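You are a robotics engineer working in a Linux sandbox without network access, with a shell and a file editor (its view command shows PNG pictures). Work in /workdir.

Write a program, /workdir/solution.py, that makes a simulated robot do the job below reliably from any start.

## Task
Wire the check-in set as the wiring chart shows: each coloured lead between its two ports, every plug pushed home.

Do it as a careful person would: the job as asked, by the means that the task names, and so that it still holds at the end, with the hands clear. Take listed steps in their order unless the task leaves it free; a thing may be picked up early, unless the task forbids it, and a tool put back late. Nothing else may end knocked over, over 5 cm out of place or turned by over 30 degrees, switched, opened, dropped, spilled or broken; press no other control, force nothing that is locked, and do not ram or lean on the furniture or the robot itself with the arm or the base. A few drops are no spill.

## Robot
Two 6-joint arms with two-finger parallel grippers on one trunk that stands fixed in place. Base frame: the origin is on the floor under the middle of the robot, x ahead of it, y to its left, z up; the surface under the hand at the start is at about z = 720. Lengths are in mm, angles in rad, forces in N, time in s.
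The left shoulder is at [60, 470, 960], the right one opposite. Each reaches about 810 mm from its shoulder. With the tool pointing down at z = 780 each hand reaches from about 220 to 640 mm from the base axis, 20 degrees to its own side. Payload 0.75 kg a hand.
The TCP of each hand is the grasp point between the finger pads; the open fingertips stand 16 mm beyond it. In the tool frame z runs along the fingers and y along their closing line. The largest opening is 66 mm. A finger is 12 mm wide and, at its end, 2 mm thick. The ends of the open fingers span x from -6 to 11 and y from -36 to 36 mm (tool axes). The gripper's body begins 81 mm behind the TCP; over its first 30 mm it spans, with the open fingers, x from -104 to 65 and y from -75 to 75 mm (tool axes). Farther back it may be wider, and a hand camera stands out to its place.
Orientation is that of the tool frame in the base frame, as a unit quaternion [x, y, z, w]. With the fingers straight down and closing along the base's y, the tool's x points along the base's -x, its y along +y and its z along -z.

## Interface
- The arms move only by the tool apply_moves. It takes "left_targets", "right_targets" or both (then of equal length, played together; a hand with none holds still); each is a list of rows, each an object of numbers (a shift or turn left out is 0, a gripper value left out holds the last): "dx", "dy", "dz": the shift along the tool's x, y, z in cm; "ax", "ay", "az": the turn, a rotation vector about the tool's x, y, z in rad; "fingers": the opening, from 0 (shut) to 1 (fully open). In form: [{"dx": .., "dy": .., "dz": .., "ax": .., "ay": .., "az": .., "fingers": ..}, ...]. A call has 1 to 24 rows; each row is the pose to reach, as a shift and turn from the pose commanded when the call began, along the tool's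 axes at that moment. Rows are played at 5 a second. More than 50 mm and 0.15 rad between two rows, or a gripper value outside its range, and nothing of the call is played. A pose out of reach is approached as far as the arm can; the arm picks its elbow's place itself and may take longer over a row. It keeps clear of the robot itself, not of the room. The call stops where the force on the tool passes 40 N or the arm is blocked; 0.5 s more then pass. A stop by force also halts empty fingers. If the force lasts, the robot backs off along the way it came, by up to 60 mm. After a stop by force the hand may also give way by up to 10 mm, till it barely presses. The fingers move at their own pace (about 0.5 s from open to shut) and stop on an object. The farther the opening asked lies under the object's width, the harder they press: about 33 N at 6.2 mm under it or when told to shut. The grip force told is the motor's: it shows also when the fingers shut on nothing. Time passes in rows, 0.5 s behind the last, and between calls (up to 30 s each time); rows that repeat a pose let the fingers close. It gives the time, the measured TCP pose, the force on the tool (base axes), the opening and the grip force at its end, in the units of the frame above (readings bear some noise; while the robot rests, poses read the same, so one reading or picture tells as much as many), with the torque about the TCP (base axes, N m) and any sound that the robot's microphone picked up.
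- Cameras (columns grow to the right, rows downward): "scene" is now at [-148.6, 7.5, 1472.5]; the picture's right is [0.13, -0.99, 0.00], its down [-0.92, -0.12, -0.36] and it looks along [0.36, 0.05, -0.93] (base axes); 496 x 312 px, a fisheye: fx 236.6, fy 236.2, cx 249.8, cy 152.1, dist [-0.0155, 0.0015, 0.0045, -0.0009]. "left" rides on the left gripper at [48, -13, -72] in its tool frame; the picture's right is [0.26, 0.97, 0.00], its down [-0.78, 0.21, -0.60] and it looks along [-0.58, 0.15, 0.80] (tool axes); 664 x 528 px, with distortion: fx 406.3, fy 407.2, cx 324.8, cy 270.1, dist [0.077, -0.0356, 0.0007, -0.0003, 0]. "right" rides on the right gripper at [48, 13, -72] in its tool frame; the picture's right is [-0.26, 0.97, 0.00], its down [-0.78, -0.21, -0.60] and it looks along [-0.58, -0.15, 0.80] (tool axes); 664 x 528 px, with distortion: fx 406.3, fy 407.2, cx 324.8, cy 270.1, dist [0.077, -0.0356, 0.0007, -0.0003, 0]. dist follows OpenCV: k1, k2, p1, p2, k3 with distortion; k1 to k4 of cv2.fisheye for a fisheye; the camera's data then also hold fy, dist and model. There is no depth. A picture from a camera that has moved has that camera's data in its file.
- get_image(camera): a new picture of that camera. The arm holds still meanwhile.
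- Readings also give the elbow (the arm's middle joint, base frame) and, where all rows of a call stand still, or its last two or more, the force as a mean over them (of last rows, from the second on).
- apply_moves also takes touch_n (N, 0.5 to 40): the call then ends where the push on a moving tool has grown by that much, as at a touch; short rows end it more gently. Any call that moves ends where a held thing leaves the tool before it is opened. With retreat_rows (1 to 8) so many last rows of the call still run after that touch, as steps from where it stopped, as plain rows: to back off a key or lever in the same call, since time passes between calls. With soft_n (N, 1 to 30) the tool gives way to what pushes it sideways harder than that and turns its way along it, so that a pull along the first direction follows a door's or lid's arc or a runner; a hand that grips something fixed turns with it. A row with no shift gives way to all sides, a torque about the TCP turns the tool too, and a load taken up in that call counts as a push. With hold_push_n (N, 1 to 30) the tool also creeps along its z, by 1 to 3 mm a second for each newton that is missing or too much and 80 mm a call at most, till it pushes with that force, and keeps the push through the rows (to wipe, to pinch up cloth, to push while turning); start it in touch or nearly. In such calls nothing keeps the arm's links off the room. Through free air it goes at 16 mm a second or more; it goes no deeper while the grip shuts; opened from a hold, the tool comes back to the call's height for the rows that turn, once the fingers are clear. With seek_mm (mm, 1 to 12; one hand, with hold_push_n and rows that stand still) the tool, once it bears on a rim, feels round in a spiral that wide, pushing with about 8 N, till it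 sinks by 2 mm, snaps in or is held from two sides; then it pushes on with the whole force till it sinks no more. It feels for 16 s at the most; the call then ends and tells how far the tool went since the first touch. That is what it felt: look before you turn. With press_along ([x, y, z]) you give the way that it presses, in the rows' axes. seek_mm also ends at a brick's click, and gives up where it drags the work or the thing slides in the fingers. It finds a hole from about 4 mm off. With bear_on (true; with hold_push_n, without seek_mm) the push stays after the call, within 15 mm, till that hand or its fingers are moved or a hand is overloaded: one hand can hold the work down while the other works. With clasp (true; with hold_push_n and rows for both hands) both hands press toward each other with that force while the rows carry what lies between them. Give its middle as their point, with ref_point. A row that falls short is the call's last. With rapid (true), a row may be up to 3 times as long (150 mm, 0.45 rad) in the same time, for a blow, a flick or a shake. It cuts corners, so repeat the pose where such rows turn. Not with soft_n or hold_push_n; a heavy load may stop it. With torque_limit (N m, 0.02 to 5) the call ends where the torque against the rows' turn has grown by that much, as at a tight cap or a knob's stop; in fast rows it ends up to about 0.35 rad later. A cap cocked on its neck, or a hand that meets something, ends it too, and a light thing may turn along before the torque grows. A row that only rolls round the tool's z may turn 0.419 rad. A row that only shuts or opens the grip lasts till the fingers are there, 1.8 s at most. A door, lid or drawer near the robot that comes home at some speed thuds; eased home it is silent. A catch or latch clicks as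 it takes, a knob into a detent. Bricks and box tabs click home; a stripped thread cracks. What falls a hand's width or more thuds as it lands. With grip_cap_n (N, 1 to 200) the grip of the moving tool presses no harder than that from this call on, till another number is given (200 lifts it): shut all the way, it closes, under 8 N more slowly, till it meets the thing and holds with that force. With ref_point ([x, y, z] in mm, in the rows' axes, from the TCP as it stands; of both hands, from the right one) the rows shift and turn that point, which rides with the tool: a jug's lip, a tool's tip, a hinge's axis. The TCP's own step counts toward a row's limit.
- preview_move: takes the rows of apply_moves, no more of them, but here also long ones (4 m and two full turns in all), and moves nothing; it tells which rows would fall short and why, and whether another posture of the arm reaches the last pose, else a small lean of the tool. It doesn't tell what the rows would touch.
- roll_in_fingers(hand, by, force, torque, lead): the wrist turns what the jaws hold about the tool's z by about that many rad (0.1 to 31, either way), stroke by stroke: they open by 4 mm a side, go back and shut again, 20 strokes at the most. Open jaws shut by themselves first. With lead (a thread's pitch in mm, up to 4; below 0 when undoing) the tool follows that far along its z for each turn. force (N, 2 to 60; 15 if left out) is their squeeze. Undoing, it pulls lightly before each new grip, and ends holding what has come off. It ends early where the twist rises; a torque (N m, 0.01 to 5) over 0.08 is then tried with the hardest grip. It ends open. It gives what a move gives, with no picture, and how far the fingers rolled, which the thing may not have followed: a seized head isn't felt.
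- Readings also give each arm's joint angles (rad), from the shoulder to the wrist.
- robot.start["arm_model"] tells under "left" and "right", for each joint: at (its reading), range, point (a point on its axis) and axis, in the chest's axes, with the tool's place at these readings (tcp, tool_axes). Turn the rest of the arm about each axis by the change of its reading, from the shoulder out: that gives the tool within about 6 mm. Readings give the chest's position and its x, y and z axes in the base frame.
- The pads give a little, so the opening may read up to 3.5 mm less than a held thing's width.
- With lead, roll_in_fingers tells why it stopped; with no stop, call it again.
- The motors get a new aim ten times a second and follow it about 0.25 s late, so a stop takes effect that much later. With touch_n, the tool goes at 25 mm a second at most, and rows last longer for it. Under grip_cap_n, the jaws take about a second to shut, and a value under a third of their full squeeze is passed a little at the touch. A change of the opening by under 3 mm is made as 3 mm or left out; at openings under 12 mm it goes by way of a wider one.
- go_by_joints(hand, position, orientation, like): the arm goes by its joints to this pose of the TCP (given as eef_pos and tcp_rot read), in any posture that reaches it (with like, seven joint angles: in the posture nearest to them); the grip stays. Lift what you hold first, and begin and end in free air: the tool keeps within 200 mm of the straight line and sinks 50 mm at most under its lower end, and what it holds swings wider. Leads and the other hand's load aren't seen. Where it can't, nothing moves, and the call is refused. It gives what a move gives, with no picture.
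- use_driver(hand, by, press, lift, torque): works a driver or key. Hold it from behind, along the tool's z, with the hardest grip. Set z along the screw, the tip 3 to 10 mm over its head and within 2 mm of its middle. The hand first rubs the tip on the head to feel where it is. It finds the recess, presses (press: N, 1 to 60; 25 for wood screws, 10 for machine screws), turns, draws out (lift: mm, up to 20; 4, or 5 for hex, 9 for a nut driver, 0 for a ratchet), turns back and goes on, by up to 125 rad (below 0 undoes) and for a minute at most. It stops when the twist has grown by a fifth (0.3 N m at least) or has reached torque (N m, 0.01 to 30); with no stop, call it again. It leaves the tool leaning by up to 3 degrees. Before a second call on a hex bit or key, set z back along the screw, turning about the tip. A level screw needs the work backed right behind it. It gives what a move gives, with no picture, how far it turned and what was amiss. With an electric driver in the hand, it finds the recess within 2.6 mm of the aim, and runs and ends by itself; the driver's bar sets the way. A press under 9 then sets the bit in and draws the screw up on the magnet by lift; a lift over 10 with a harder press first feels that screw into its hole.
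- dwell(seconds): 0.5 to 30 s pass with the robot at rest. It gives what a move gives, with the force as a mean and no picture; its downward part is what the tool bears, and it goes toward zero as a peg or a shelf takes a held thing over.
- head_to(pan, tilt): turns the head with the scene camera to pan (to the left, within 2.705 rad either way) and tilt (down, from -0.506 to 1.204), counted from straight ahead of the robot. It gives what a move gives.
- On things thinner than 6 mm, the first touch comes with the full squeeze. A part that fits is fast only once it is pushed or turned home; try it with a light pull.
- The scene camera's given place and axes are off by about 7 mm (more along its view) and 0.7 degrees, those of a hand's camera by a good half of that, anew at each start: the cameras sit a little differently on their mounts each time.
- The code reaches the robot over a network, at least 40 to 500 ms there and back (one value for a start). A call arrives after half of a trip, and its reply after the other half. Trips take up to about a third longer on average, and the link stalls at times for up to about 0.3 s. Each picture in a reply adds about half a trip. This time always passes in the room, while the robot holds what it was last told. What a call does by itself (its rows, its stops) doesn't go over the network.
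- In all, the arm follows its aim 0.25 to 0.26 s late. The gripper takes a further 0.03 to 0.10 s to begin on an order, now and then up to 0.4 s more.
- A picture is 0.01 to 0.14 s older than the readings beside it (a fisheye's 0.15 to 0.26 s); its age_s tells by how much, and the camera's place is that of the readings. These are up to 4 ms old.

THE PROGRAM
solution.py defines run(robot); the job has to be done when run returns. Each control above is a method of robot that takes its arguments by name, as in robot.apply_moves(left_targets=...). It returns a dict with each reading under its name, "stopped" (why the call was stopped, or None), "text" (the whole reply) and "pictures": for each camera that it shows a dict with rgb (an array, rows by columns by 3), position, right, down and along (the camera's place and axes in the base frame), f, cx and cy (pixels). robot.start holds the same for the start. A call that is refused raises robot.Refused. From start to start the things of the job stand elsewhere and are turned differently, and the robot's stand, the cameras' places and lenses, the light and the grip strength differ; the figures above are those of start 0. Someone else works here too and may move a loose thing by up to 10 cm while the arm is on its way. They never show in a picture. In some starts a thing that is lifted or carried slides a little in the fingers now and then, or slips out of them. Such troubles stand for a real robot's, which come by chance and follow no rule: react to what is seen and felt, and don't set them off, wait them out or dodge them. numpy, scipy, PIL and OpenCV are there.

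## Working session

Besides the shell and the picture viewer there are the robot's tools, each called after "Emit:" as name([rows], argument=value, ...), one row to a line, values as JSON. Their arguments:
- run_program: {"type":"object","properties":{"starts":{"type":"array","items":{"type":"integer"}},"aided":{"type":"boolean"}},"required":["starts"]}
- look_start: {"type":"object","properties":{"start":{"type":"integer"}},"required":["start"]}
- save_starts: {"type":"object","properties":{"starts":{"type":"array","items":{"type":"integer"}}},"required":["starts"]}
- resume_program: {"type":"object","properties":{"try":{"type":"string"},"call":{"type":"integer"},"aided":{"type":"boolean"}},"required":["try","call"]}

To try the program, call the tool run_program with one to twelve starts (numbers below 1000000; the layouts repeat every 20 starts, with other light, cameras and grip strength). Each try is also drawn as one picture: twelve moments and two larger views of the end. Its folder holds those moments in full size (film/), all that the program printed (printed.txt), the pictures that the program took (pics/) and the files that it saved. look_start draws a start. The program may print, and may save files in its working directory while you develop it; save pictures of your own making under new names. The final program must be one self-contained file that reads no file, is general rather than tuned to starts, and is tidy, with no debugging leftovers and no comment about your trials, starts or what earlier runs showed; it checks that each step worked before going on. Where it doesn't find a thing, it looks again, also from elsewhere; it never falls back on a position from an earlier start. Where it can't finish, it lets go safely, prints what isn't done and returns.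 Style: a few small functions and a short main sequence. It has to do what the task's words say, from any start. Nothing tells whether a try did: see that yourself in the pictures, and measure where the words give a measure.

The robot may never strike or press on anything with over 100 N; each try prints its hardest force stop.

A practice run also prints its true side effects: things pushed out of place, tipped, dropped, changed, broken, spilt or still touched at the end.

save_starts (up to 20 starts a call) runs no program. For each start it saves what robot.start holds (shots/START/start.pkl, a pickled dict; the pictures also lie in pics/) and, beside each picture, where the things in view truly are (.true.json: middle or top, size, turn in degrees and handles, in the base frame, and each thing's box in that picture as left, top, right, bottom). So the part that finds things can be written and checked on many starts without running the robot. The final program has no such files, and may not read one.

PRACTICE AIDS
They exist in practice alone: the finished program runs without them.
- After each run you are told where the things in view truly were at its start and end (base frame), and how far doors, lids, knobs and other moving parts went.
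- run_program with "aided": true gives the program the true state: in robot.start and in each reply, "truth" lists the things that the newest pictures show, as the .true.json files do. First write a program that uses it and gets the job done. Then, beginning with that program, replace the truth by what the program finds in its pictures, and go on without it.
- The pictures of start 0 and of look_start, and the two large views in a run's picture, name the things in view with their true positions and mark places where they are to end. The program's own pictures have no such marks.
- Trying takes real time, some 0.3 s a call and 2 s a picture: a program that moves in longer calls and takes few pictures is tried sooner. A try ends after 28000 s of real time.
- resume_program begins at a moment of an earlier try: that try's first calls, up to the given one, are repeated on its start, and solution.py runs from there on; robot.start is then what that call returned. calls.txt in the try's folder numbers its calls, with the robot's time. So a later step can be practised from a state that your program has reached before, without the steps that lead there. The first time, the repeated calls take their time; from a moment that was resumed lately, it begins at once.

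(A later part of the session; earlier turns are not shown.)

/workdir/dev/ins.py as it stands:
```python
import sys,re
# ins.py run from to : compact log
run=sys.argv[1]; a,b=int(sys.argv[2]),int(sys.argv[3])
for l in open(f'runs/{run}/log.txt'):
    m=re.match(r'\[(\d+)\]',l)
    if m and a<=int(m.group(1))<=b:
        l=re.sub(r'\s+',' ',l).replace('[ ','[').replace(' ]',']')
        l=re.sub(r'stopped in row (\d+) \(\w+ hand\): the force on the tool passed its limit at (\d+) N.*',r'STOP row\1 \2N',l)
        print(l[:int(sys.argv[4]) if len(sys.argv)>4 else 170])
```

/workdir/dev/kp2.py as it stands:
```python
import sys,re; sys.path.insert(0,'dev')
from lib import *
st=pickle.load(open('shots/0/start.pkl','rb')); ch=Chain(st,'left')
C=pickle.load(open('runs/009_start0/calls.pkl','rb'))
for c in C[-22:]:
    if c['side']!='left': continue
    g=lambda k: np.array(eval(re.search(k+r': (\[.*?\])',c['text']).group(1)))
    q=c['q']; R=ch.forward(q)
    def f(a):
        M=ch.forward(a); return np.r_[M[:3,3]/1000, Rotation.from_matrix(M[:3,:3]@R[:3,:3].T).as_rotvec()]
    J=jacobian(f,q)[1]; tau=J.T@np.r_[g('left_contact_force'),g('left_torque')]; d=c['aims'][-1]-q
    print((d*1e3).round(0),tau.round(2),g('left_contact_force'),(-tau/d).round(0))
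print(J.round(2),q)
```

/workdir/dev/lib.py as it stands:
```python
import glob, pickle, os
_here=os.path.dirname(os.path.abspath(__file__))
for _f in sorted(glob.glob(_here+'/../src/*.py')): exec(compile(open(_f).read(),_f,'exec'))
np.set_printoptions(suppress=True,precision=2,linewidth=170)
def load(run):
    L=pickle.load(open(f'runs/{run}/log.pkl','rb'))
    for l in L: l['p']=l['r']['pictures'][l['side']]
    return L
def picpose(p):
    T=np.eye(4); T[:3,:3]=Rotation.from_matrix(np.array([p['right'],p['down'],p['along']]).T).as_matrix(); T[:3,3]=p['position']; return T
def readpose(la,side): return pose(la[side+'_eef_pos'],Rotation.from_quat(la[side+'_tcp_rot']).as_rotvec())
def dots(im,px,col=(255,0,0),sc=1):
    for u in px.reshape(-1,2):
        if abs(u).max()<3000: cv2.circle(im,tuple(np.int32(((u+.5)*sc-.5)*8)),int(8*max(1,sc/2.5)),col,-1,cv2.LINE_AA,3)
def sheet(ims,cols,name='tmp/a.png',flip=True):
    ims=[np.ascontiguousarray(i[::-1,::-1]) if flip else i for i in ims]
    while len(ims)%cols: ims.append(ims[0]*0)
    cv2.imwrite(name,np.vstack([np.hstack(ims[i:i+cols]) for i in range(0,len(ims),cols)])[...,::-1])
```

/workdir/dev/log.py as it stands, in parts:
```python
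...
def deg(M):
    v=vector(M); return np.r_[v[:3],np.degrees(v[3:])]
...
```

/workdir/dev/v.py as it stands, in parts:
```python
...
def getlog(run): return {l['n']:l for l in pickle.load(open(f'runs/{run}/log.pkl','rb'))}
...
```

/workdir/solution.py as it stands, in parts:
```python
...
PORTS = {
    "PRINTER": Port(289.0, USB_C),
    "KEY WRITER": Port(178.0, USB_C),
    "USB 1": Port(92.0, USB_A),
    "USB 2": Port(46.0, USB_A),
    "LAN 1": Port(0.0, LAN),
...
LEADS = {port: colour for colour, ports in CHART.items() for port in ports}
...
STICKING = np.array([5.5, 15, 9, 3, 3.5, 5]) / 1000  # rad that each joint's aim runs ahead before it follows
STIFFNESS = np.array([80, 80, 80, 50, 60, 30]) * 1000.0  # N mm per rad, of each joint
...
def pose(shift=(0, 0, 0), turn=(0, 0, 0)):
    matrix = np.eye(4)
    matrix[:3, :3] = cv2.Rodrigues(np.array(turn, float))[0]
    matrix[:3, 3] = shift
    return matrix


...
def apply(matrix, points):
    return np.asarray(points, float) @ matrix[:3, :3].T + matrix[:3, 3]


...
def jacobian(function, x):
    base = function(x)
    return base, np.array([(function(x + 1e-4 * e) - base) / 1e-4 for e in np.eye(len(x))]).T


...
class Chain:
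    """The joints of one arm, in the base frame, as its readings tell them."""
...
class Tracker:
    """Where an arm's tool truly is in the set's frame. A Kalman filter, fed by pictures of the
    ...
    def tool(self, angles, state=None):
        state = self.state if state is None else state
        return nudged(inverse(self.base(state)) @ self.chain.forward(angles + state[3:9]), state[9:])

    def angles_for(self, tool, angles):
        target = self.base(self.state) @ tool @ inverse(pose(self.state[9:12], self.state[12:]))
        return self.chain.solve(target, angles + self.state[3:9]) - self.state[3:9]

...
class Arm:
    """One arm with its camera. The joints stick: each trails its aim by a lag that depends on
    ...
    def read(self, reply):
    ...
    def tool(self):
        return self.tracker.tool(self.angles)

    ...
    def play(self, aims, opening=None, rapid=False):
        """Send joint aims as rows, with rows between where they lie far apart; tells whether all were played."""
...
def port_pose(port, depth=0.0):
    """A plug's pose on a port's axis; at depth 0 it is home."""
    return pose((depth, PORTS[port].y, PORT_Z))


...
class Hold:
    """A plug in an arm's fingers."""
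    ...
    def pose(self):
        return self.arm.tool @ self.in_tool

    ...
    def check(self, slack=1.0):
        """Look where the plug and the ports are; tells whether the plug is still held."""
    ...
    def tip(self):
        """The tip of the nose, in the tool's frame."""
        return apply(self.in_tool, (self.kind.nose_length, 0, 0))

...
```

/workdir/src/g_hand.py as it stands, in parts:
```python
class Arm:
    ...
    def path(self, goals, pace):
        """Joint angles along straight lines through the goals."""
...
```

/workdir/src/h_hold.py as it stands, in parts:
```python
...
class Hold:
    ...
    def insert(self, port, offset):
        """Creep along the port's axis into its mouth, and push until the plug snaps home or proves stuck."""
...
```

```bash
cd /workdir && python3 dev/ins.py 011_start1 355 418 200
```

```text
[355] PICK [355] l30 gC [-182, 219, 23] r16 
[366] nose [-178.3 46. -13.1 -0. -0.6 23.8] in [19.9 0.1 -16.5 0. -0.6 -0.6] (32, 34) 1 m 24 F [4. -9. -8.] w 13.0 
[366] PICKED True 13.0 (32, 34) 
[368] nose [-48.8 -1. 38.9 -0.2 0.6 0.9] in [19.2 0.1 -16.1 -0.1 -0.5 -0.3] (31, 34) 1 m 0 F [-7. 6. 3.] w 13.0 
[370] nose [-32.5 -2.8 -0.6 -0.2 -0.3 -0.8] in [19.5 0.2 -16.1 -0.1 -0.8 -0.4] (33, 34) 1 m 30 F [-6. 6. 4.] w 13.0 
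[372] nose [-20.8 1.6 -0.9 0.1 1.3 0.5] in [19.4 0.2 -16.4 -0.1 -0. -0.2] (32, 34) 1 m 24 F [-7. 6. 2.] w 13.0 
[377] nose [-14.2 -0.7 -0.3 0.2 1.4 0.2] in [19.3 0.1 -16.4 -0.1 0.2 -0.3] (33, 34) 1 m 18 F [-8. 5. 2.] w 13.0 
[382] nose [-7.7 0.8 -0.4 0.2 1.7 0.5] in [19.3 0.2 -16.4 0.1 0.6 -0.1] (29, 33) 1 m 12 F [-8. 6. 4.] w 13.0 
[383] creep -6.8 [-7.4 0.6 -0.3] [0.4 0.7] 
[384] creep -5.4 [-6. -0.4 -0.1] [0.2 0.8] 
[385] creep -4.0 [-3.8 -0.1 -0.4] [0.3 0.9] 
[386] nose [-3.8 -0.2 -0.1 0.3 0.9 0.2] in [19.3 0.1 -16.3 0.1 -0.2 -0.4] (29, 34) 1 m 0 F [-8. 6. 2.] w 13.0 
[387] creep -2.6 [-1.9 1.5 -0.4] [0.4 0.9] 
[388] creep -1.2 [-1.7 1.5 -0.3] [-0.1 1.1] 
[389] creep 0.2 [-0.4 0.8 -0.4] [-0.6 1.2] 
[390] creep 1.6 [-0. 0.3 -0.5] [-0.9 1.3] 
[391] press 3 [1. -0.1 -0.4] [-1.2 1.9] [0.1 0.1 -0.2] 
[392] nose [0.5 -0.2 -0.5 0.4 2.2 0.1] in [19. 0. -16.3 0.1 0.8 -0.4] (29, 33) 1 m 0 F [-10. 6. 0.] w 13.0 
[393] press 6 [2. -0.1 -0.6] [-1.1 2.2] [0. 0.2 0.] 
[394] nose [1.6 -0.3 -0.8 0.4 2.8 0.4] in [19. 0. -16.3 0.2 1.2 -0.4] (26, 33) 1 m 0 F [-16. 9. -2.] w 13.0 
[395] press 10 [4.2 -1. 1.2] [-0.9 2.7] [-0.2 -0. 0.3] 
[396] nose [2.8 -1.1 -0.2 0.3 5.2 0.6] in [18. -0. -17.2 0.4 3.9 -0.5] (26, 30) 1 m 0 F [-24. 11. -4.] w 13.0 
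[397] REPLY STOP row2 40N
[397] press 14 [5.5 -0.5 2.7] [0.1 1.5] [0.1 -0.1 0.4] 
[398] nose [3.1 -0.4 -0. 0.4 8.2 1.2] in [17. 0.1 -18.3 0.2 6.9 0.1] (22, 30) 1 m 0 F [-3. 2. 2.] w 13.0 
[399] REPLY STOP row2 43N
[399] press 19 [15.3 -3.4 10.7] [0.6 -1.2] [-0.5 -1.7 0.2] 
[400] nose [12.7 -3.2 7.9 -0.1 6.5 0.9] in [17. 0.1 -18.3 0.2 6.9 0.1] (19, 49) 2 m 12 F [-3. 2. 0.] w 0.0 
[401] INSERT PRINTER (0, 0) False 
[405] MEASURE PRINTER [-5.3 -0.7 -0.1] [0.1 -0.2 3.3] (36, 46) 
[405] DONE [355] l30 gC [-182, 219, 23] r16 NO@19ss/7.4 x-5.3 PRINTER 
[418] SEARCH from 405 [('bLAN', [-43, 91, 47], 1.0, 6), ('gA', [-134, 68, -41], 0.94, 4), ('rDC', [-137, -266, -6], 0.91, 16), ('rDC', [-124, -134, -6], 0.78, 6)] 
[418] PICK [418] r30 rDC [-124, -134, -6] r6 
```

```bash
cd /workdir && python3 dev/ins.py 011_start2 104 150 220
```

```text
[104] PICK [104] l25 oC [-19, 129, -27] r16 
[115] nose [-19.6 37.5 -20.3 0.4 0.7 -27.1] in [16.7 0.1 -15.3 0.1 0.2 -0.1] (36, 37) 1 m 0 F [8. -7. -7.] w 12.9 
[115] PICKED True 12.9 (36, 37) 
[117] nose [-42.5 2.7 41.1 -0.2 -0.3 -0.1] in [16.9 0.2 -15.6 0.1 0. 0.] (34, 37) 1 m 85 F [8. -8. -5.] w 12.9 
[119] nose [-32. -5.1 -2.5 -0. -0.2 -0.1] in [17. 0.2 -15.6 0.1 -0.1 -0.] (37, 37) 1 m 30 F [-6. 7. 4.] w 12.9 
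[121] nose [-19.6 2.6 -0.1 -0.1 0.3 0.7] in [16.9 0.2 -15.6 0.2 -0. -0.] (37, 37) 1 m 40 F [-7. 8. 3.] w 12.9 
[126] nose [-15.8 -2.1 -0.9 0.2 0.6 0.6] in [16.9 0.3 -15.5 0.3 -0. 0.1] (36, 37) 1 m 63 F [-7. 6. 3.] w 12.9 
[131] nose [-10.1 -0.5 0.4 0.6 0.3 0.7] in [16.9 0.3 -15.5 0.5 -0.3 0.3] (35, 37) 1 m 51 F [-7. 7. 4.] w 12.9 
[132] creep -6.8 [-8.6 0.1 0.5] [2.3 0.2] 
[133] creep -5.4 [-7.2 0.8 -0.2] [2.2 0.] 
[134] creep -4.0 [-5.1 -0.6 0.2] [1.9 0.1] 
[135] nose [-5.4 -0.4 -0.2 0.7 0.6 0.6] in [16.9 0.3 -15.6 0.6 0.2 0.3] (37, 37) 1 m 49 F [-8. 8. 3.] w 12.9 
[136] creep -2.6 [-3.8 -0.6 -0.] [2.1 0.2] 
[137] creep -1.2 [-3.3 -0.6 0.1] [2.3 0.2] 
[138] creep 0.2 [-1.9 -0.6 0.1] [2.5 0.2] 
[139] creep 1.6 [-1.4 0.2 -0.4] [2.7 0.1] 
[140] press 3 [-0.8 0.1 -0.3] [2.5 0.5] [0.2 0.1 -0.4] 
[141] nose [-0.9 0.2 0.1 0.4 0.1 0.4] in [16.8 0.2 -15.3 0.5 -0.3 0.1] (35, 37) 1 m 35 F [-5. 2. -1.] w 12.9 
[142] press 6 [0.5 0.4 -0.1] [2.2 0.7] [0.1 0. -0.3] 
[143] nose [0.2 0.5 0.2 0.3 0. 0.4] in [16.8 0.2 -15.3 0.5 -0.3 0.1] (36, 37) 1 m 32 F [-14. 9. -1.] w 12.9 
[144] press 10 [2.2 0.3 -0.1] [1.5 0.9] [0.2 0.1 0.2] 
[145] nose [2. 0.4 -0. 0.4 0.6 1.1] in [16.7 0.3 -15.4 0.4 0.2 0.3] (36, 37) 1 m 30 F [-21. 13. -2.] w 12.9 
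[146] press 14 [3.8 0.1 0.] [1.1 1.] [0.2 0.4 0.2] 
[147] nose [4.5 0.3 -0. 0.2 1. 1.2] in [16.8 0.3 -15.5 0.3 0.4 0.2] (37, 37) 1 m 24 F [-26. 14. -5.] w 12.9 
[148] REPLY STOP row2 40N
[148] press 19 [6.8 0.8 -0.3] [0.8 1.1] [0.3 0.3 0.3] 
[149] nose [6. 0.3 -0.4 0.3 1.4 1.3] in [16.7 0.3 -15.6 0.3 0.8 0.3] (36, 36) 1 m 21 F [-0. 1. -0.] w 12.9 
[150] press 25 [6.4 -0.7 -0.2] [0.4 1.4] [0.2 0.1 0.2] 
```

```bash
cd /workdir && cat > dev/push.py <<'E'
import sys,re
# push.py run... : one line per insertion, per press: F:x,y,z(tip by tool)/x,pitch-in-hand
for run in sys.argv[1:]:
    cur=[]; last=None; pick=''
    for l in open(f'runs/{run}/log.txt'):
        l=re.sub(r'\s+',' ',l).replace('[ ','[').replace(' ]',']')
        n=l.split(']')[0][1:]
        g=[list(map(float,x.split())) for x in re.findall(r'\[([-\d. e+]+)\]',l)[1:]] if ('nose' in l or 'press' in l) else None
        if ' PICK ' in l: pick=' '.join(l.split()[3:5])
        if 'stopped in row' in l: st='S'
        elif ' press ' in l:
            F=l.split()[2]
            if not cur: cur.append(f'in({last[1][0]:.0f},{last[1][2]:.1f},{last[1][4]:.0f})')
            cur.append(f"{F}{globals().get('st','')}:"); st=''; z=g[0][2]; pressed=True
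        elif ' nose ' in l:
            last=g
            if cur and cur[-1].endswith(':'): cur[-1]+=f"{g[0][0]:.1f}/z{z:.1f}/p{g[0][4]:.0f}/w{g[0][5]:.0f}"
        elif 'INSERT' in l:
            print(run[-6:],n,pick,l.split('INSERT')[1].replace('(0, 0)','').strip(),'|',cur[0] if cur else '',' '.join(cur[2:])); cur=[]
E
python3 dev/push.py 011_start0 011_start1 011_start2 011_start3
```

```text
start0 95 l30 gA USB 1  True | in(20,-14.8,-0) 6:2.7/z-0.5/p0/w0 10:3.7/z-0.7/p0/w0 14:5.3/z-0.4/p1/w0 19S:7.2/z0.6/p4/w0 25S:7.3/z1.1/p5/w1 32S:7.4/z1.1/p5/w1 40S:7.5/z7.4/p4/w0
start0 159 l30 oC KEY WRITER  True | in(18,-16.3,0) 6:0.6/z-0.4/p-0/w-0 10:1.0/z-0.3/p-0/w-0 14:3.8/z0.5/p1/w-0 19:8.2/z4.9/p1/w-0
start0 222 r30 rDC DC IN  True | in(19,-15.0,-0) 6:2.5/z-0.3/p1/w0 10:5.2/z-0.2/p0/w0 14:7.9/z1.0/p2/w0
start0 292 l30 gC PRINTER  False | in(17,-10.9,-29) 6:0.9/z-0.6/p-30/w1 10:1.8/z-0.1/p-30/w1 14:2.6/z1.2/p-28/w1 19:4.2/z6.9/p-6/w1 25S:3.9/z6.7/p-6/w1 32S:4.2/z6.9/p-6/w1 40S:4.2/z6.9/p-6/w1
start0 357 r30 oA USB 2  True | in(20,-14.6,0) 6:1.5/z0.2/p1/w0 10:2.8/z-0.3/p0/w1 14:4.7/z0.4/p1/w0 19:6.7/z1.5/p2/w1
start0 433 r30 bLAN DOOR LOCKS  True | in(18,-11.5,-3) 6:6.5/z0.3/p-0/w-1 10:9.2/z-0.1/p0/w-1 14:12.5/z0.6/p1/w-1
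start0 501 r30 bLAN LAN 2  True | in(18,-12.9,-0) 6:3.8/z0.2/p1/w0 10:6.6/z0.1/p1/w0 14:8.8/z-0.2/p1/w-0 19S:8.8/z0.2/p1/w-0 25S:9.6/z0.7/p1/w-0 32S:9.8/z0.6/p1/w-0 40S:12.0/z6.9/p1/w-1
start0 563 r20 rDC POWER  False | in(17,-13.4,-0) 6:3.1/z-0.0/p1/w0 10:4.9/z0.5/p2/w0 14S:6.3/z1.2/p4/w0 19S:6.8/z1.5/p5/w0 25S:6.8/z2.2/p5/w0 32S:6.9/z2.8/p6/w-0 40S:6.1/z3.2/p6/w0
start1 87 l30 oC KEY WRITER  False | in(20,-14.5,-0) 6:0.3/z-0.1/p0/w0 10:0.4/z-0.0/p0/w0 14:0.5/z-0.1/p0/w0
start1 119 l30 oC KEY WRITER  True | in(20,-14.6,-0) 6:0.7/z-0.2/p-0/w0 10:2.0/z-0.1/p-0/w0 14:5.2/z0.1/p-0/w0
start1 197 r30 oA USB 2  True | in(19,-14.1,1) 6:0.4/z-0.0/p-1/w1 10:1.5/z0.3/p-0/w1 14:4.2/z0.4/p0/w1 19:7.1/z1.8/p2/w1
start1 282 r25 bLAN DOOR LOCKS  True | in(17,-11.9,-2) 6:6.9/z-0.5/p-0/w-0 10:9.0/z-0.2/p-0/w-1 14S:9.2/z-0.3/p1/w-1 19S:9.9/z0.1/p-0/w-1 25S:10.1/z0.5/p0/w-1 32S:20.5/z6.4/p-2/w-0
start1 401 l30 gC PRINTER  False | in(19,-16.3,-0) 6:1.6/z-0.6/p3/w0 10:2.8/z1.2/p5/w1 14S:3.1/z2.7/p8/w1 19S:12.7/z10.7/p6/w1
start1 468 r30 rDC DC IN  False | in(18,-18.6,0) 6:1.4/z-0.2/p0/w0 10:2.7/z0.4/p1/w-0 14:3.8/z1.4/p3/w-0 19S:4.0/z6.5/p3/w-0 25S:6.8/z7.6/p3/w0
start1 528 r20 rDC POWER  True | in(17,-13.7,-0) 6:2.8/z0.5/p-0/w0 10:7.5/z0.7/p0/w0
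start1 588 r30 bLAN LAN 2  True | in(16,-14.1,0) 6:6.5/z-0.1/p1/w1 10:9.0/z-0.1/p-0/w1 14:12.3/z0.0/p1/w1
start1 676 r25 gA USB 1  False | in(19,-14.1,-2) 6:-0.0/z-0.6/p2/w1 10:2.9/z-0.6/p1/w1 14:3.8/z1.0/p5/w1 19S:3.3/z1.9/p7/w1 25S:3.2/z4.1/p11/w0 32S:11.7/z8.5/p10/w-0
start2 71 r30 rDC DC IN  True | in(20,-15.0,-1) 6:3.0/z-0.2/p1/w1 10:5.9/z0.1/p1/w0 14:7.5/z0.1/p2/w0
start2 156 l25 oC KEY WRITER  False | in(17,-15.6,0) 6:0.2/z-0.1/p0/w0 10:2.0/z-0.1/p1/w1 14:4.5/z0.0/p1/w1 19S:6.0/z-0.3/p1/w1 25:5.8/z-0.2/p1/w1 32:5.9/z-0.1/p1/w1 40:6.0/z0.0/p1/w1
start2 188 l25 oC KEY WRITER  False | in(17,-10.7,-13) 6:0.2/z-1.0/p2/w-3 10:0.3/z-1.0/p2/w-4 14:1.6/z-0.6/p3/w-4
start2 220 l25 oC KEY WRITER (0, 0.8) False | in(15,-4.9,-28) 6:-0.3/z0.0/p5/w-3 10:-0.3/z-0.0/p5/w-3 14:-0.2/z-0.2/p5/w-3
start2 252 l25 oC KEY WRITER (0, -0.8) False | in(14,-2.8,-36) 6:-5.3/z1.3/p2/w-4 10:-5.2/z1.5/p2/w-4 14:-5.1/z1.6/p2/w-4
start2 337 l35 gC PRINTER  True | in(20,-14.4,0) 6:1.2/z0.3/p0/w-0 10:2.8/z0.6/p0/w0 14:6.3/z0.5/p0/w0
start2 417 r20 rDC POWER  True | in(17,-14.3,-2) 6:1.7/z0.1/p1/w0 10:2.8/z0.9/p3/w0 14S:2.9/z1.4/p5/w-0 19S:6.9/z1.1/p4/w0
start2 496 l30 oA USB 2  True | in(21,-13.5,1) 6:0.2/z0.3/p1/w-0 10:1.4/z0.1/p1/w-1 14:2.2/z0.4/p1/w-1 19:6.5/z0.3/p2/w-0
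start2 581 r30 bLAN LAN 2  False | in(18,-13.7,-2) 6:4.2/z0.1/p-0/w1 10:7.3/z-0.2/p-1/w1 14:8.4/z0.1/p-0/w1 19S:8.6/z0.5/p1/w1 25:8.7/z-0.1/p1/w0 32S:9.5/z0.9/p1/w0 40S:9.7/z0.4/p1/w0
start2 664 r30 bLAN DOOR LOCKS  True | in(18,-13.0,-0) 6:4.6/z-0.0/p0/w0 10:6.9/z0.0/p0/w-0 14:9.0/z0.4/p1/w-0 19S:10.4/z1.0/p2/w-0 25S:10.4/z0.8/p2/w-0 32S:10.7/z1.4/p2/w-0 40S:11.6/z1.1/p2/w-0
start2 738 l20 gA USB 1  True | in(17,-14.5,-0) 6:1.7/z-0.3/p1/w-0 10:2.1/z0.0/p1/w-0 14:5.0/z-0.3/p1/w-0 19S:8.4/z-0.5/p1/w-0
start2 795 l30 oC KEY WRITER  True | in(18,-19.6,8) 6:-0.3/z-0.1/p-0/w-0 10:-0.1/z-0.1/p-0/w0 14:4.0/z0.1/p-0/w-0 19:6.0/z0.2/p0/w0
start3 93 l25 gC PRINTER  False | in(18,-15.4,-1) 6:2.3/z0.2/p2/w0 10:2.2/z0.3/p1/w-0 14:2.0/z0.3/p2/w-0 19:2.4/z1.0/p2/w-0 25:14.2/z7.8/p0/w-1 32S:13.6/z7.4/p1/w-1 40S:13.7/z6.7/p0/w-1
start3 160 r25 oA USB 2  True | in(18,-13.8,0) 6:1.3/z-0.1/p1/w0 10:1.6/z0.2/p1/w0 14:3.8/z1.3/p2/w1 19S:5.0/z2.0/p5/w0 25S:6.4/z8.4/p0/w-0
start3 235 r30 rDC DC IN  True | in(20,-14.0,-0) 6:3.3/z-0.2/p0/w0 10:8.4/z0.1/p0/w-0
start3 301 l35 gA USB 1  True | in(22,-14.2,0) 6:1.8/z0.0/p1/w0 10:3.2/z-0.5/p1/w0 14:5.6/z0.1/p2/w0 19S:8.6/z-0.1/p1/w0
start3 382 r20 rDC POWER  True | in(27,-15.2,-3) 6:4.2/z1.0/p3/w2 10:5.4/z1.6/p5/w1 14S:6.4/z3.0/p5/w2 19S:25.2/z8.3/p2/w1
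start3 443 r30 bLAN DOOR LOCKS  True | in(18,-11.9,-0) 6:6.4/z0.1/p1/w-1 10:9.8/z0.4/p1/w-1 14:12.2/z0.4/p1/w-0
start3 505 l30 oC KEY WRITER  True | in(19,-15.8,-0) 6:0.7/z-0.1/p0/w0 10:1.0/z-0.1/p0/w0 14:2.6/z-0.5/p1/w1 19S:5.7/z1.4/p4/w1
start3 560 r25 bLAN LAN 2  True | in(17,-13.7,0) 6:6.4/z0.2/p0/w1 10:10.0/z0.1/p0/w0 14S:11.9/z-0.3/p1/w1
```

```bash
cd /workdir && cat > dev/tru.py <<'E'
import sys; sys.path.insert(0,'dev')
from v import *
run,col=sys.argv[1:3]; x0,y0,yp,a,b=map(float,sys.argv[3:8]); L=getlog(run); prev=None
for n,l in L.items():
    if a<=n<=b:
        t=[t for t in l['truth'] if t['name']==col+' plug' and abs(t['centre'][1]-y0-yp)<30]
        s=[((np.array(t['centre'])-[x0,y0+yp,720]).tolist(),t['yaw'],t['tilt']) for t in t]
        if s!=prev: print(n,s)
        prev=s
E
python3 dev/tru.py 011_start1 green 531 -100 289 385 700; echo; python3 dev/tru.py 011_start1 red 531 -100 -92 450 700; echo;  python3 dev/tru.py 011_start1 green 531 -100 92 660 700; echo; python3 dev/tru.py 011_start0 green 531 -50 289 280 700; python3 - <<'E'
import sys; sys.path.insert(0,'dev')
from v import *
L=getlog('011_start1'); print([t for t in L[405]['truth']][:12])
E
```

```text
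386 [([-26.0, -1.0, 42.0], -90.0, 89)]
392 [([-22.0, -1.0, 42.0], -90.0, 89)]
394 [([-20.0, -1.0, 42.0], -89.0, 89)]
396 [([-19.0, -1.0, 43.0], -89.0, 85)]
398 [([-18.0, -2.0, 44.0], -88.0, 80)]
400 [([-20.0, -3.0, 40.0], -85.0, 91)]
407 []
483 [([-20.0, -3.0, 40.0], -85.0, 91)]
552 [([-20.0, -2.0, 40.0], -86.0, 92)]
557 [([-20.0, -2.0, 40.0], -87.0, 93)]
559 [([-20.0, -2.0, 40.0], -86.0, 93)]
566 [([-20.0, -2.0, 40.0], -86.0, 94)]
571 [([-20.0, -2.0, 39.0], -86.0, 94)]
575 [([-20.0, -2.0, 39.0], -86.0, 95)]
619 []
621 [([-20.0, -2.0, 39.0], -86.0, 95)]
637 [([-20.0, -3.0, 39.0], -85.0, 96)]
643 [([-20.0, -3.0, 39.0], -85.0, 97)]
653 [([-20.0, -3.0, 38.0], -85.0, 97)]
663 [([-20.0, -3.0, 38.0], -85.0, 98)]

451 [([-28.0, 1.0, 41.0], -90.0, 90)]
457 [([-22.0, 0.0, 41.0], -90.0, 91)]
459 [([-21.0, 0.0, 41.0], -90.0, 91)]
461 [([-20.0, 0.0, 41.0], -91.0, 89)]
463 [([-19.0, 0.0, 42.0], -91.0, 86)]
465 [([-19.0, 0.0, 42.0], -91.0, 87)]
467 [([-19.0, 1.0, 39.0], -104.0, 95)]
474 []
478 [([-19.0, 1.0, 39.0], -104.0, 95)]
488 []
534 [([-19.0, 0.0, 40.0], -101.0, 94)]
544 []
557 [([-19.0, 0.0, 40.0], -101.0, 94)]
559 []
561 [([-19.0, 0.0, 40.0], -101.0, 94)]
611 []
615 [([-19.0, 0.0, 40.0], -101.0, 94)]
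639 []
680 [([-19.0, 0.0, 40.0], -101.0, 94)]

663 [([-23.0, 1.0, 41.0], -89.0, 89)]
667 [([-20.0, 0.0, 41.0], -89.0, 89)]
669 [([-20.0, 0.0, 43.0], -89.0, 85)]
671 [([-20.0, 0.0, 44.0], -90.0, 83)]
673 [([-19.0, 0.0, 45.0], -90.0, 80)]
675 [([-19.0, 1.0, 40.0], -92.0, 93)]
680 [([-19.0, 1.0, 39.0], -92.0, 94)]

281 [([-18.0, -1.0, 31.0], -89.0, 118)]
283 [([-18.0, -1.0, 32.0], -89.0, 116)]
285 [([-18.0, -2.0, 39.0], -88.0, 95)]
291 [([-18.0, -2.0, 39.0], -89.0, 96)]
296 [([-18.0, -2.0, 39.0], -89.0, 95)]
326 [([-18.0, -2.0, 39.0], -89.0, 94)]
328 [([-18.0, -2.0, 39.0], -88.0, 94)]
333 [([-18.0, -2.0, 40.0], -88.0, 94)]
378 []
448 [([-18.0, -2.0, 40.0], -88.0, 94)]
[{'name': 'green lead', 'centre': [359.0, 123.0, 732.0], 'corners': [[492.0, 185.0, 760.0], [371.0, 186.0, 733.0], [295.0, 87.0, 722.0], [369.0, -9.0, 727.0]], 'top_z': 760.0}, {'name': 'green plug', 'centre': [511.0, 186.0, 760.0], 'size': [14.0, 11.0, 42.0], 'yaw': -85.0, 'tilt': 91, 'foot_top_z': [754.0, 767.0]}, {'name': 'orange lead', 'centre': [415.0, 14.0, 736.0], 'corners': [[497.0, 78.0, 760.0], [375.0, 64.0, 730.0], [368.0, -29.0, 724.0], [494.0, -51.0, 759.0]], 'top_z': 760.0}, {'name': 'blue lead', 'centre': [407.0, -179.0, 733.0], 'corners': [[496.0, -289.0, 762.0], [464.0, -33.0, 728.0], [379.0, -111.0, 722.0], [391.0, -255.0, 738.0]], 'top_z': 762.0}, {'name': 'red lead', 'centre': [275.0, -288.0, 722.0], 'corners': [[370.0, -231.0, 726.0], [242.0, -230.0, 722.0], [221.0, -328.0, 720.0], [358.0, -362.0, 726.0]], 'top_z': 726.0}, {'name': 'red plug', 'centre': [379.0, -364.0, 726.0], 'size': [13.0, 12.0, 46.0], 'yaw': -96.0, 'tilt': 90, 'foot_top_z': [720.0, 732.0]}, {'name': 'short rail', 'centre': [375.0, 347.0, 728.0], 'size': [148.0, 14.0, 16.0], 'yaw': 0.0, 'tilt': 0, 'foot_top_z': [720.0, 736.0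]}, {'name': 'short rail', 'centre': [375.0, 393.0, 728.0], 'size': [148.0, 14.0, 16.0], 'yaw': 0.0, 'tilt': 0, 'foot_top_z': [720.0, 736.0]}, {'name': 'long rail', 'centre': [430.0, 439.0, 728.0], 'size': [268.0, 14.0, 16.0], 'yaw': 0.0, 'tilt': 0, 'foot_top_z': [720.0, 736.0]}, {'name': 'long rail', 'centre': [430.0, 485.0, 728.0], 'size': [268.0, 14.0, 16.0], 'yaw': 0.0, 'tilt': 0, 'foot_top_z': [720.0, 736.0]}, {'name': 'side wall', 'centre': [475.0, 538.0, 754.0], 'size': [281.0, 6.0, 60.0], 'yaw': 0.0, 'tilt': 0, 'foot_top_z': [724.0, 784.0]}, {'name': 'wall stand', 'centre': [475.0, 560.0, 728.0], 'size': [72.0, 296.0, 16.0], 'yaw': -90.0, 'tilt': 0, 'foot_top_z': [720.0, 736.0]}]
```

```bash
cd /workdir && RAW=1 python3 dev/v.py 011_start1 4 1.3 300 392 396 398 400 405 467 473 681 && cat dev/kp2.py | head -60
```

```text
Traceback (most recent call last):
  File "/workdir/dev/v.py", line 12, in <module>
    l=L[min(k for k in L if k>=i)]; v,p=getview(run,l); cam=l['tool']@l['mount']
        ~~~^^^^^^^^^^^^^^^^^^^^^^
ValueError: min() iterable argument is empty
```

```bash
cd /workdir && grep -l hold_push runs/*/solution.py; cat dev/kp2.py | head -50; RAW=1 python3 dev/v.py 011_start1 4 1.3 300 392 396 398 400 405 467 473
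```

```text
runs/007_start0/solution.py
import sys,re; sys.path.insert(0,'dev')
from lib import *
st=pickle.load(open('shots/0/start.pkl','rb')); ch=Chain(st,'left')
C=pickle.load(open('runs/009_start0/calls.pkl','rb'))
for c in C[-22:]:
    if c['side']!='left': continue
    g=lambda k: np.array(eval(re.search(k+r': (\[.*?\])',c['text']).group(1)))
    q=c['q']; R=ch.forward(q)
    def f(a):
        M=ch.forward(a); return np.r_[M[:3,3]/1000, Rotation.from_matrix(M[:3,:3]@R[:3,:3].T).as_rotvec()]
    J=jacobian(f,q)[1]; tau=J.T@np.r_[g('left_contact_force'),g('left_torque')]; d=c['aims'][-1]-q
    print((d*1e3).round(0),tau.round(2),g('left_contact_force'),(-tau/d).round(0))
print(J.round(2),q)
```

View /workdir/tmp/a.png

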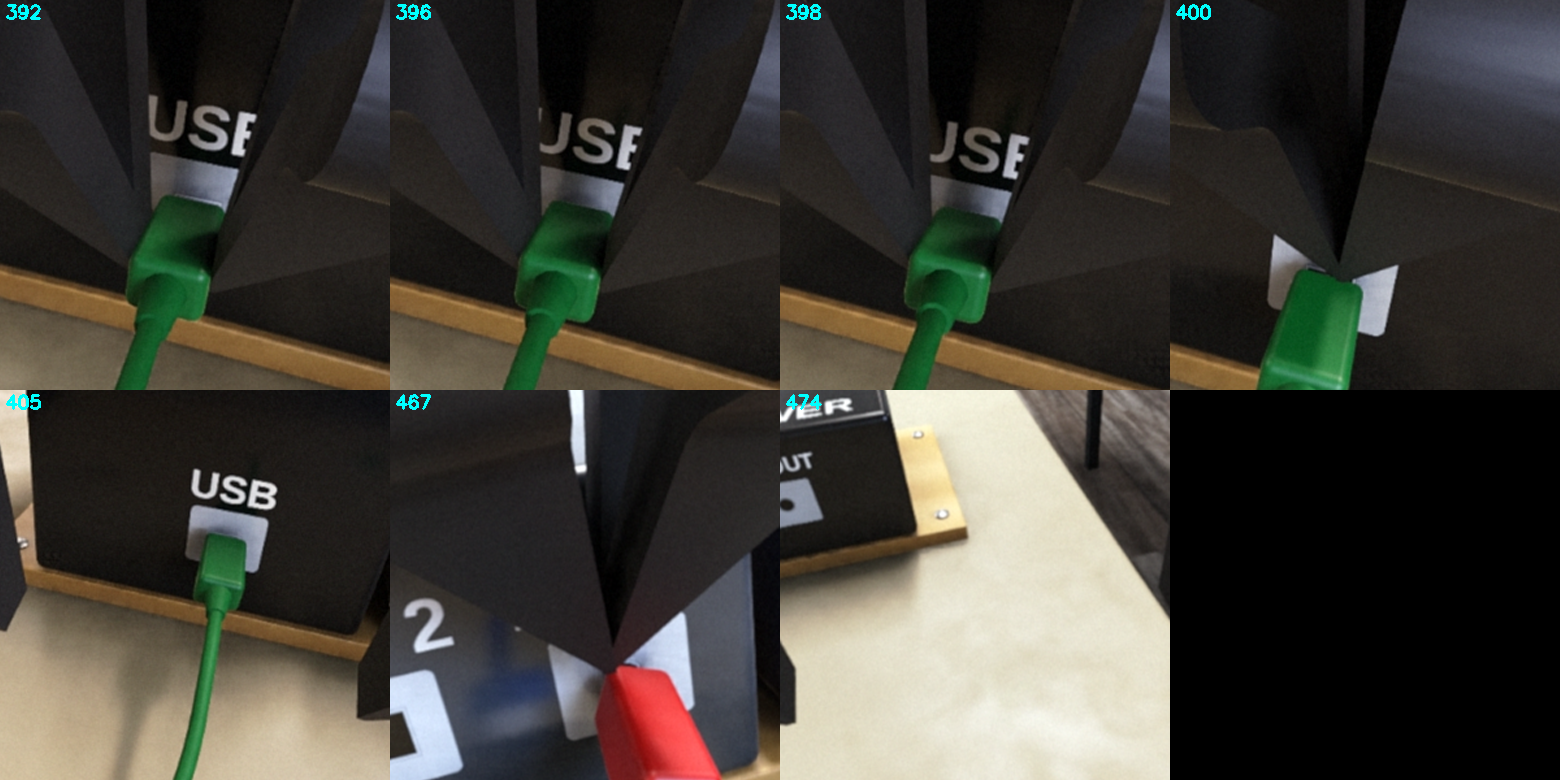

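```bash
cd /workdir && python3 dev/ins.py 011_start2 148 162 260; python3 dev/ins.py 011_start2 570 582 200; sed -n 146,152p runs/011_start2/calls.txt | cut -c1-250; grep -h "heard" runs/011*/log.txt | sed 's/.*heard/heard/' | cut -c1-60| sort | uniq -c; grep -h -B1 -A3 "stopped in" runs/011_start0/log.txt | head -8 | cut -c1-400
```

```text
[148] REPLY STOP row2 40N
[148] press 19 [6.8 0.8 -0.3] [0.8 1.1] [0.3 0.3 0.3] 
[149] nose [6. 0.3 -0.4 0.3 1.4 1.3] in [16.7 0.3 -15.6 0.3 0.8 0.3] (36, 36) 1 m 21 F [-0. 1. -0.] w 12.9 
[150] press 25 [6.4 -0.7 -0.2] [0.4 1.4] [0.2 0.1 0.2] 
[151] nose [5.8 0.4 -0.2 0.2 1.2 1.1] in [16.7 0.2 -15.6 0.2 0.8 0.2] (36, 36) 1 m 19 F [-37. 12. -6.] w 12.9 
[152] press 32 [6. 1.1 -0.1] [-0.1 1.5] [0.4 0.1 0.4] 
[153] nose [5.9 0.3 -0.2 0.2 1.2 1.2] in [16.7 0.2 -15.7 0.2 0.7 0.1] (36, 36) 1 m 22 F [-8. -0. -2.] w 12.9 
[154] press 40 [6.1 0.3 0.] [-0.6 1.6] [0.3 0. 0.5] 
[155] nose [6. 0.4 -0.1 0.2 1. 1.3] in [16.7 0.2 -15.7 0.2 0.7 0.1] (36, 36) 1 m 22 F [-25. 13. -6.] w 12.9 
[156] REPLY heard: pop 
[156] INSERT KEY WRITER (0, 0) False 
[159] nose [-106.1 -16.7 -28.4 3.1 -5.1 -2.7] in [16.8 0.3 -11. -0.2 -11.1 0.8] (37, 38) 2 m 12 F [-0. 0. -4.] w 12.9 
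[161] nose [-96.3 -10.1 -33.8 3.7 5.8 -3.2] in [16.8 0.2 -10.8 -0.4 -12.2 0.5] (37, 38) 1 m 0 F [-6. 8. 3.] w 12.9 
[570] nose [7.3 -0.1 0.2 0.2 -0.6 0.8] in [18.5 -0.4 -13.8 0.2 -2.3 0.9] (33, 39) 1 m 36 F [-18. -11. -1.] w 15.0 
[571] press 14 [8.3 -0.2 0.1] [0.3 1.5] [-0.2 0.4 -0.1] 
[572] nose [8.4 0. 0. 0.1 -0.1 1.] in [18.5 -0.4 -13.9 0.2 -2. 1.2] (34, 39) 1 m 38 F [-27. -16. -2.] w 15.0 
[573] REPLY STOP row2 40N
[573] press 19 [8.3 -0.2 0.5] [0.6 1.4] [-0.4 0.6 -0.1] 
[574] nose [8.6 -0. -0.1 0.1 0.8 0.7] in [18.2 -0.3 -13.9 0.3 -1.3 1.] (35, 39) 1 m 36 F [0. -1. -0.] w 15.0 
[575] press 25 [8.8 -0.5 -0.1] [0.9 1.2] [0. 0.6 -0.6] 
[576] nose [8.7 -0. -0. 0.5 0.8 0.4] in [18.1 -0.3 -13.9 0.3 -1.2 1.1] (35, 39) 1 m 40 F [-33. -12. -4.] w 15.0 
[577] REPLY STOP row2 40N
[577] press 32 [9.6 -0.1 0.9] [1.4 1.] [0.1 0.4 -0.5] 
[578] nose [9.5 -0.1 -0.1 0.5 1.1 0.3] in [18. -0.3 -14.2 0.3 -0.7 1.] (36, 39) 1 m 37 F [1. -2. -2.] w 15.0 
[579] REPLY STOP row3 40N
[579] press 40 [9.8 -0.4 0.4] [1.9 0.4] [-0.2 0.6 -0.3] 
[580] nose [9.7 -0.1 -0.2 0.3 1.1 0.3] in [18. -0.4 -14.2 0.4 -0.9 0.8] (35, 39) 1 m 40 F [1. -0. -1.] w 15.0 
[581] INSERT LAN 2 (0, 0) False 
146 206.6 s apply_moves
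147 206.9 s get_image
148 208.5 s apply_moves
149 208.8 s get_image
150 210.2 s apply_moves
151 210.9 s get_image
152 212.3 s apply_moves
      1 heard: pop
     14 heard: snap
      3 heard: snap | stopped in row 2 (left hand): the force on the
      6 heard: snap | stopped in row 2 (right hand): the force on th
      1 heard: snap | stopped in row 3 (left hand): the force on the
      1 heard: snap | stopped in row 3 (right hand): the force on th
[86]   nose [ 5.3  0.1 -0.4  0.6  0.9  0.1] in [ 19.5   0.2 -14.7   0.5  -0.3  -0.4] (35, 39) 1 m 42 F [-24.  14.  -1.] w 15.8
[87]    REPLY stopped in row 2 (left hand): the force on the tool passed its limit at 40 N (the readings are from after the stop); the commanded pose is now the measured one
[87]    press 19 [ 7.7 -0.5  0.6] [0.  3.2] [ 0.1  0.  -0.1]
[88]   nose [ 7.2  0.1 -0.5  0.5  3.8  0.3] in [ 19.    0.2 -15.6   0.2   2.7  -0.4] (31, 37) 1 m 48 F [ 2. -4.  1.] w 15.8
[89]    REPLY stopped in row 2 (left hand): the force on the tool passed its limit at 40 N (the readings are from after the stop); the commanded pose is now the measured one
[89]    press 25 [8.5 0.2 1.1] [-0.2  2.5] [ 0.3 -0.  -0.1]
[90]   nose [ 7.3  0.1 -0.7  0.3  4.8  0.6] in [ 18.8   0.3 -16.   -0.1   3.8  -0.2] (33, 37) 1 m 50 F [ 2. -5.  0.] w 15.8
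[91]    REPLY stopped in row 3 (left hand): the force on the tool passed its limit at 40 N (the readings are from after the stop); the commanded pose is now the measured one
```

```bash
cd /workdir && grep -n -B12 -A12 hold_push runs/007_start0/solution.py | head -80; tail -30 runs/007_start0/printed.txt | cut -c1-260
```

```text
650-    held=fetch(arm,colour,kn,truth+robot.start['truth'])
651-    def at(x,dy=0,dz=0): return pose((x-kind.nose_length,PORTS[port].y+dy,PORT_Z+dz))@inverse(held)
652-    def nose(): 
653-        v=deg(arm.tool@held@pose((kind.nose_length,0,0))); v[1]-=PORTS[port].y; v[2]-=PORT_Z; return v
654-    for x in (-25,-10,-6):
655-        arm.move(at(x)); report(arm,'appr',at(x)); held=refit(arm,colour,kind,held,'appr'); print('  nose',nose())
656-        arm.settle(at(x),.6,8); report(arm,'settled',at(x))
657-    held=refit(arm,colour,kind,held,'appr'); print('  nose',nose())
658-    for k in range(4):
659-        arm.play([arm.aim]*3); report(arm,'wait')
660-    along=(arm.tool[:3,:3].T@[1,0,0]).tolist()
661-    for f in (5,10,15,20,25,30):
662:        arm.play([arm.aim]*10,hold_push_n=f,press_along=along); report(arm,'push'); print(arm.text.split('\n')[0],[l for l in arm.text.split('\n') if not l.startswith(('left_','right','chest','head','time'))]); held=refit(arm,colour,kind,held,'push'); print('  nose',nose())
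663-        if arm.stopped: break
664-    arm.lose_aim()
665-    arm.grip(34); look(arm,'open')
666-    arm.move(pose((-10,0,50))@arm.tool); look(arm,'end')
667-  finally:
668-    dump()
settled miss [ 0.1 -0.3 -0.1  0.3 -0.   0. ] aim-q [  5.8  -4.2  15.9  -5.1 -18.6   9.2] F [-9.8 15.8  2.9] w 15.8 None
appr miss [-1.4 -2.8  0.3  0.  -0.1 -0.4] aim-q [ -7.1  -5.7  19.3  -4.3 -18.9   4.8] F [-5.1  7.6  2.5] w 15.8 None
look 8 appr 34 shift [ 0.4 -0.2 -0.1]
  held [ 18.5  -0.1 -16.3   0.1   0.2  -0.1] 21 22
  nose [-6.9 -3.2  0.1 -0.   0.  -0.5]
settled miss [ 0.1 -0.6  0.1 -0.1 -0.1 -0.2] aim-q [ -5.7 -31.7  20.3  -4.6 -10.1   3.2] F [ 11.8 -19.2  -6.1] w 15.8 None
look 9 appr 29 shift [-0.5  0.3 -0.1]
  held [ 18.5  -0.2 -16.2   0.1   0.2  -0.1] 22 22
  nose [-6.4 -0.4  0.2 -0.  -0.2 -0.2]
wait miss None aim-q [ -5.5 -31.1  20.2  -4.6 -10.5   3.2] F [ 11.1 -17.9  -5.2] w 15.8 None
wait miss None aim-q [ -5.2 -30.5  19.7  -4.6 -10.4   3.2] F [ 11.6 -16.1  -5.3] w 15.8 None
wait miss None aim-q [ -5.2 -29.2  18.1  -4.5 -10.6   3.2] F [ 10.8 -16.3  -6. ] w 15.8 None
wait miss None aim-q [ -5.1 -28.8  18.   -4.5 -10.9   3.2] F [  9.6 -15.4  -4.9] w 15.8 None
push miss None aim-q [ -1.9 -50.4  98.3 -37.7 -52.4  51.2] F [-18.1  20.    2.9] w 15.8 None
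time_s: 41.5 ["left joints allow a turn about the tool's z of: [4.189, -1.92]"]
look 10 push 76 shift [ 0.1 -0.2  0.2]
  held [ 18.3  -0.3 -16.1   0.1   0.2  -0.3] 22 22
  nose [-2.6 -8.1 11.  -0.6  0.4 -1. ]
push miss None aim-q [  -6.3 -116.   226.9  -68.5 -114.4   96.2] F [-24.3  21.8   2.9] w 15.8 None
time_s: 44.3 ["left joints allow a turn about the tool's z of: [4.014, -1.92]"]
look 11 push 76 shift [-0.1  0.1 -0.1]
  held [ 18.1  -0.3 -16.    0.    0.5  -0.3] 21 21
  nose [ -2.8 -18.    8.1  -0.6   1.5  -1.6]
push miss None aim-q [ -0.3 -17.9  17.2  -6.5 -10.5   6.6] F [  8.6 -11.2  -0.3] w 15.8 stopped in row 7 (left hand): the force on the tool passed its limit at 40 N (the readings are from after the stop); the commanded pose is now the measured one
time_s: 46.3 ['left hand out of reach, approached as far as the arm can: row 6 (row 6: joint 2 at its end (1 is at the shoulder); short by 0.0 mm and 0.0 rad)', "left joints allow a turn about the tool's z of: [4.014, -1.92]", 'stops so far: 1, the hardest at 
look 12 push 67 shift [ 0.1  0.6 -0.3]
  held [ 18.1  -0.2 -16.    0.    0.6  -0.2] 20 21
  nose [ -3.7 -25.1   5.2  -0.5   2.6  -2.3]
look 13 open 72 shift [0.  0.  0.2]
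look 14 end 194 shift [ 0.2 -0.1 -0.8]
```

```bash
cd /workdir && cat > dev/rig.py <<'E'
# rig.py run call port experiment.py : build a solution that resumes with a plug in hand
import sys,glob,pickle,base64,numpy as np
run,call,port,exp=sys.argv[1:5]; call=int(call)
L={l['n']:l for l in pickle.load(open(f'runs/{run}/log.pkl','rb'))}; l=L[call]
C=[c for c in pickle.load(open(f'runs/{run}/calls.pkl','rb')) if c['n']<=call and c['side']==l['side']]
st=pickle.load(open(f"shots/{int(run.split('start')[1])}/start.pkl",'rb'))
D=dict(side=l['side'],mount=l['mount'],state=l['state'],aim=l['aim'],held=l.get('held'),seated=l['seated'],lag=C[-1]['lag'],port=port,
       model={k:st[k] for k in ('arm_model','chest position','chest axes')},angles=l['angles'])
s=''.join(open(f).read() for f in sorted(glob.glob('/workdir/src/*.py')))
s+=f'''
import pickle,base64
D=pickle.loads(base64.b64decode("{base64.b64encode(pickle.dumps(D)).decode()}"))
def revive(robot):
    arm=Arm.__new__(Arm); arm.robot,arm.side=robot,D['side']; arm.chain=Chain(D['model'],arm.side)
    arm.sounds=[]; arm.read(robot.start); arm.aim=D['aim']; arm.lag=D['lag']; arm.lag_spread=np.diag(np.r_[np.full(6,.002),.1*STICKING]**2)
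    arm.tracker=Tracker(arm.chain,D['mount']); arm.tracker.state=D['state']; arm.tracker.spread=np.diag(np.r_[.5,.5,.001,[.001]*6,[.5]*3,[.002]*3]**2)
    hold=Hold.__new__(Hold); hold.arm,hold.colour,hold.kind,hold.seated,hold.in_tool=arm,LEADS[D['port']],PORTS[D['port']].kind,D['seated'],D['held']
    ST['pitch']=np.arcsin(arm.tool[0,2]); ST['pushes']=[]
    print('same',abs(arm.angles-D['angles']).max())
    return arm,hold,D['port']
'''+open(exp).read()+'\n\n'+open('dev/log.py').read()
open('solution.py','w').write(s)
E
cat > dev/x1.py <<'E'
def shove(arm,tip,wrench,mouth,turn,lag,rows,dx=1.0,**o):
    place, slopes = jacobian(lambda a: apply(arm.tracker.tool(a), tip), arm.angles)
    goal=pose((place[0]+dx,*mouth[1:])-turn@tip); goal[:3,:3]=turn
    aim=arm.tracker.angles_for(goal,arm.angles)+lag+slopes.T@wrench/STIFFNESS
    return aim
def run(robot):
    arm,hold,port=revive(robot)
    r=robot.get_image(camera=arm.side); print(r['text'][:900],r.keys())
    mouth=port_pose(port)[:3,3]; turn=arm.tool[:3,:3]; tip=hold.tip(); lag=arm.lag[:6]+arm.lag[6:]*np.sign(arm.tracker.angles_for(pose((5,0,0))@arm.tool,arm.angles)-arm.angles)
    def go(F,fy,fz,n=6,tag=''):
        aim=shove(arm,tip,(F,fy,fz),mouth,turn,lag,n)
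        arm.play(list(np.linspace(arm.aim,aim,4)[1:])+[aim]*n); s=arm.sounds; st=arm.stopped; f=arm.force
        hold.check(); v=deg(hold.pose@pose((hold.kind.nose_length,0,0))); v[:3]-=mouth
        print(F,fy,fz,'tool',apply(arm.tool,tip)-mouth,'nose',v,f.round(),s,bool(st))
        return any('snap' in x for x in s)
    for w in [(16,0,0),(19,0,0),(21,0,0),(21,0,-3),(21,0,-6),(21,0,-3),(21,4,-3),(21,-4,-3),(21,0,3),(21,0,-6),(24,0,-4),(24,4,-4),(24,-4,-4)]:
        if go(*w): break
E
python3 dev/rig.py 011_start2 572 "LAN 2" dev/x1.py && python3 -c "import ast;ast.parse(open('/workdir/solution.py').read())"
```

```text
(no output)
```

Emit:
resume_program(try="011_start2", call=572, aided=true)

```text
start 2: the program ran to its end; ended at 765 s after 11 calls; force stops 7, the hardest at 60 N; side effects: checkin blue lead a is still touched; picture: runs/012_start2/film.png
truly, at the start (base frame, mm): green lead middle [267.0, 183.0, 723.0]; green plug middle [394.0, 206.0, 725.0], turned -111.0 degrees; green plug middle [348.0, 82.0, 725.0], turned -110.0 degrees; orange lead middle [320.0, 77.0, 724.0]; orange plug middle [448.0, 85.0, 725.0], turned -117.0 degrees; orange plug middle [388.0, -32.0, 725.0], turned -117.0 degrees; blue lead middle [249.0, 3.0, 724.0]; blue plug middle [378.0, 27.0, 727.0], turned -110.0 degrees; blue plug middle [333.0, -97.0, 727.0], turned -110.0 degrees; red lead middle [319.0, -323.0, 723.0]; red plug middle [445.0, -292.0, 726.0], turned -107.0 degrees; red plug middle [406.0, -418.0, 726.0], turned -107.0 degrees; short rail middle [325.0, 397.0, 728.0], turned 0.0 degrees; short rail middle [325.0, 443.0, 728.0], turned 0.0 degrees
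truly, at the end (base frame, mm): green lead middle [306.0, 194.0, 732.0]; green plug middle [466.0, 238.0, 761.0], turned -90.0 degrees; green plug middle [326.0, 60.0, 725.0], turned -129.0 degrees; orange lead middle [292.0, 39.0, 732.0]; orange plug middle [251.0, 195.0, 726.0], turned -26.0 degrees; orange plug middle [466.0, -4.0, 761.0], turned -90.0 degrees; blue lead middle [310.0, -57.0, 735.0]; blue plug middle [469.0, -96.0, 762.0], turned -90.0 degrees; blue plug middle [333.0, -101.0, 727.0], turned -90.0 degrees; red lead middle [365.0, -248.0, 741.0]; red plug middle [466.0, -142.0, 761.0], turned -90.0 degrees; wiring chart middle [733.0, -59.0, 853.0], turned -82.0 degrees; short rail middle [325.0, 397.0, 728.0], turned 0.0 degrees; short rail middle [325.0, 443.0, 728.0], turned 0.0 degrees; long rail middle [380.0, 489.0, 728.0], turned 0.0 degrees; long rail middle [380.0, 535.0, 728.0], turned 0.0 degrees
same 0.0003834616290563364
taken dict_keys(['stopped', 'text', 'taken', 'truth', 'pictures'])
16 0 0 tool [ 8.5 -0.   0. ] nose [ 8.6 -0.   0.  -0.1  0.2  0.9] [-0. -2.  1.] [] True
19 0 0 tool [ 8.5 -0.  -0. ] nose [ 8.7 -0.1 -0.   0.   0.3  0.9] [-0. -2.  0.] [] True
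21 0 0 tool [ 8.9 -0.1  0. ] nose [ 8.9 -0.1 -0.1  0.5  0.7  0.4] [-33. -12.  -4.] [] False
21 0 -3 tool [ 9.  -0.2  0.1] nose [ 8.7 -0.2  0.   0.4  0.8  0.2] [-0. -1.  0.] [] True
21 0 -6 tool [13.   0.1 -0.2] nose [12.5  0.1 -0.4  0.7  0.7  1. ] [-29. -10.  10.] ['heard: snap'] False
calls 11 t 764.5 cpu 2
```

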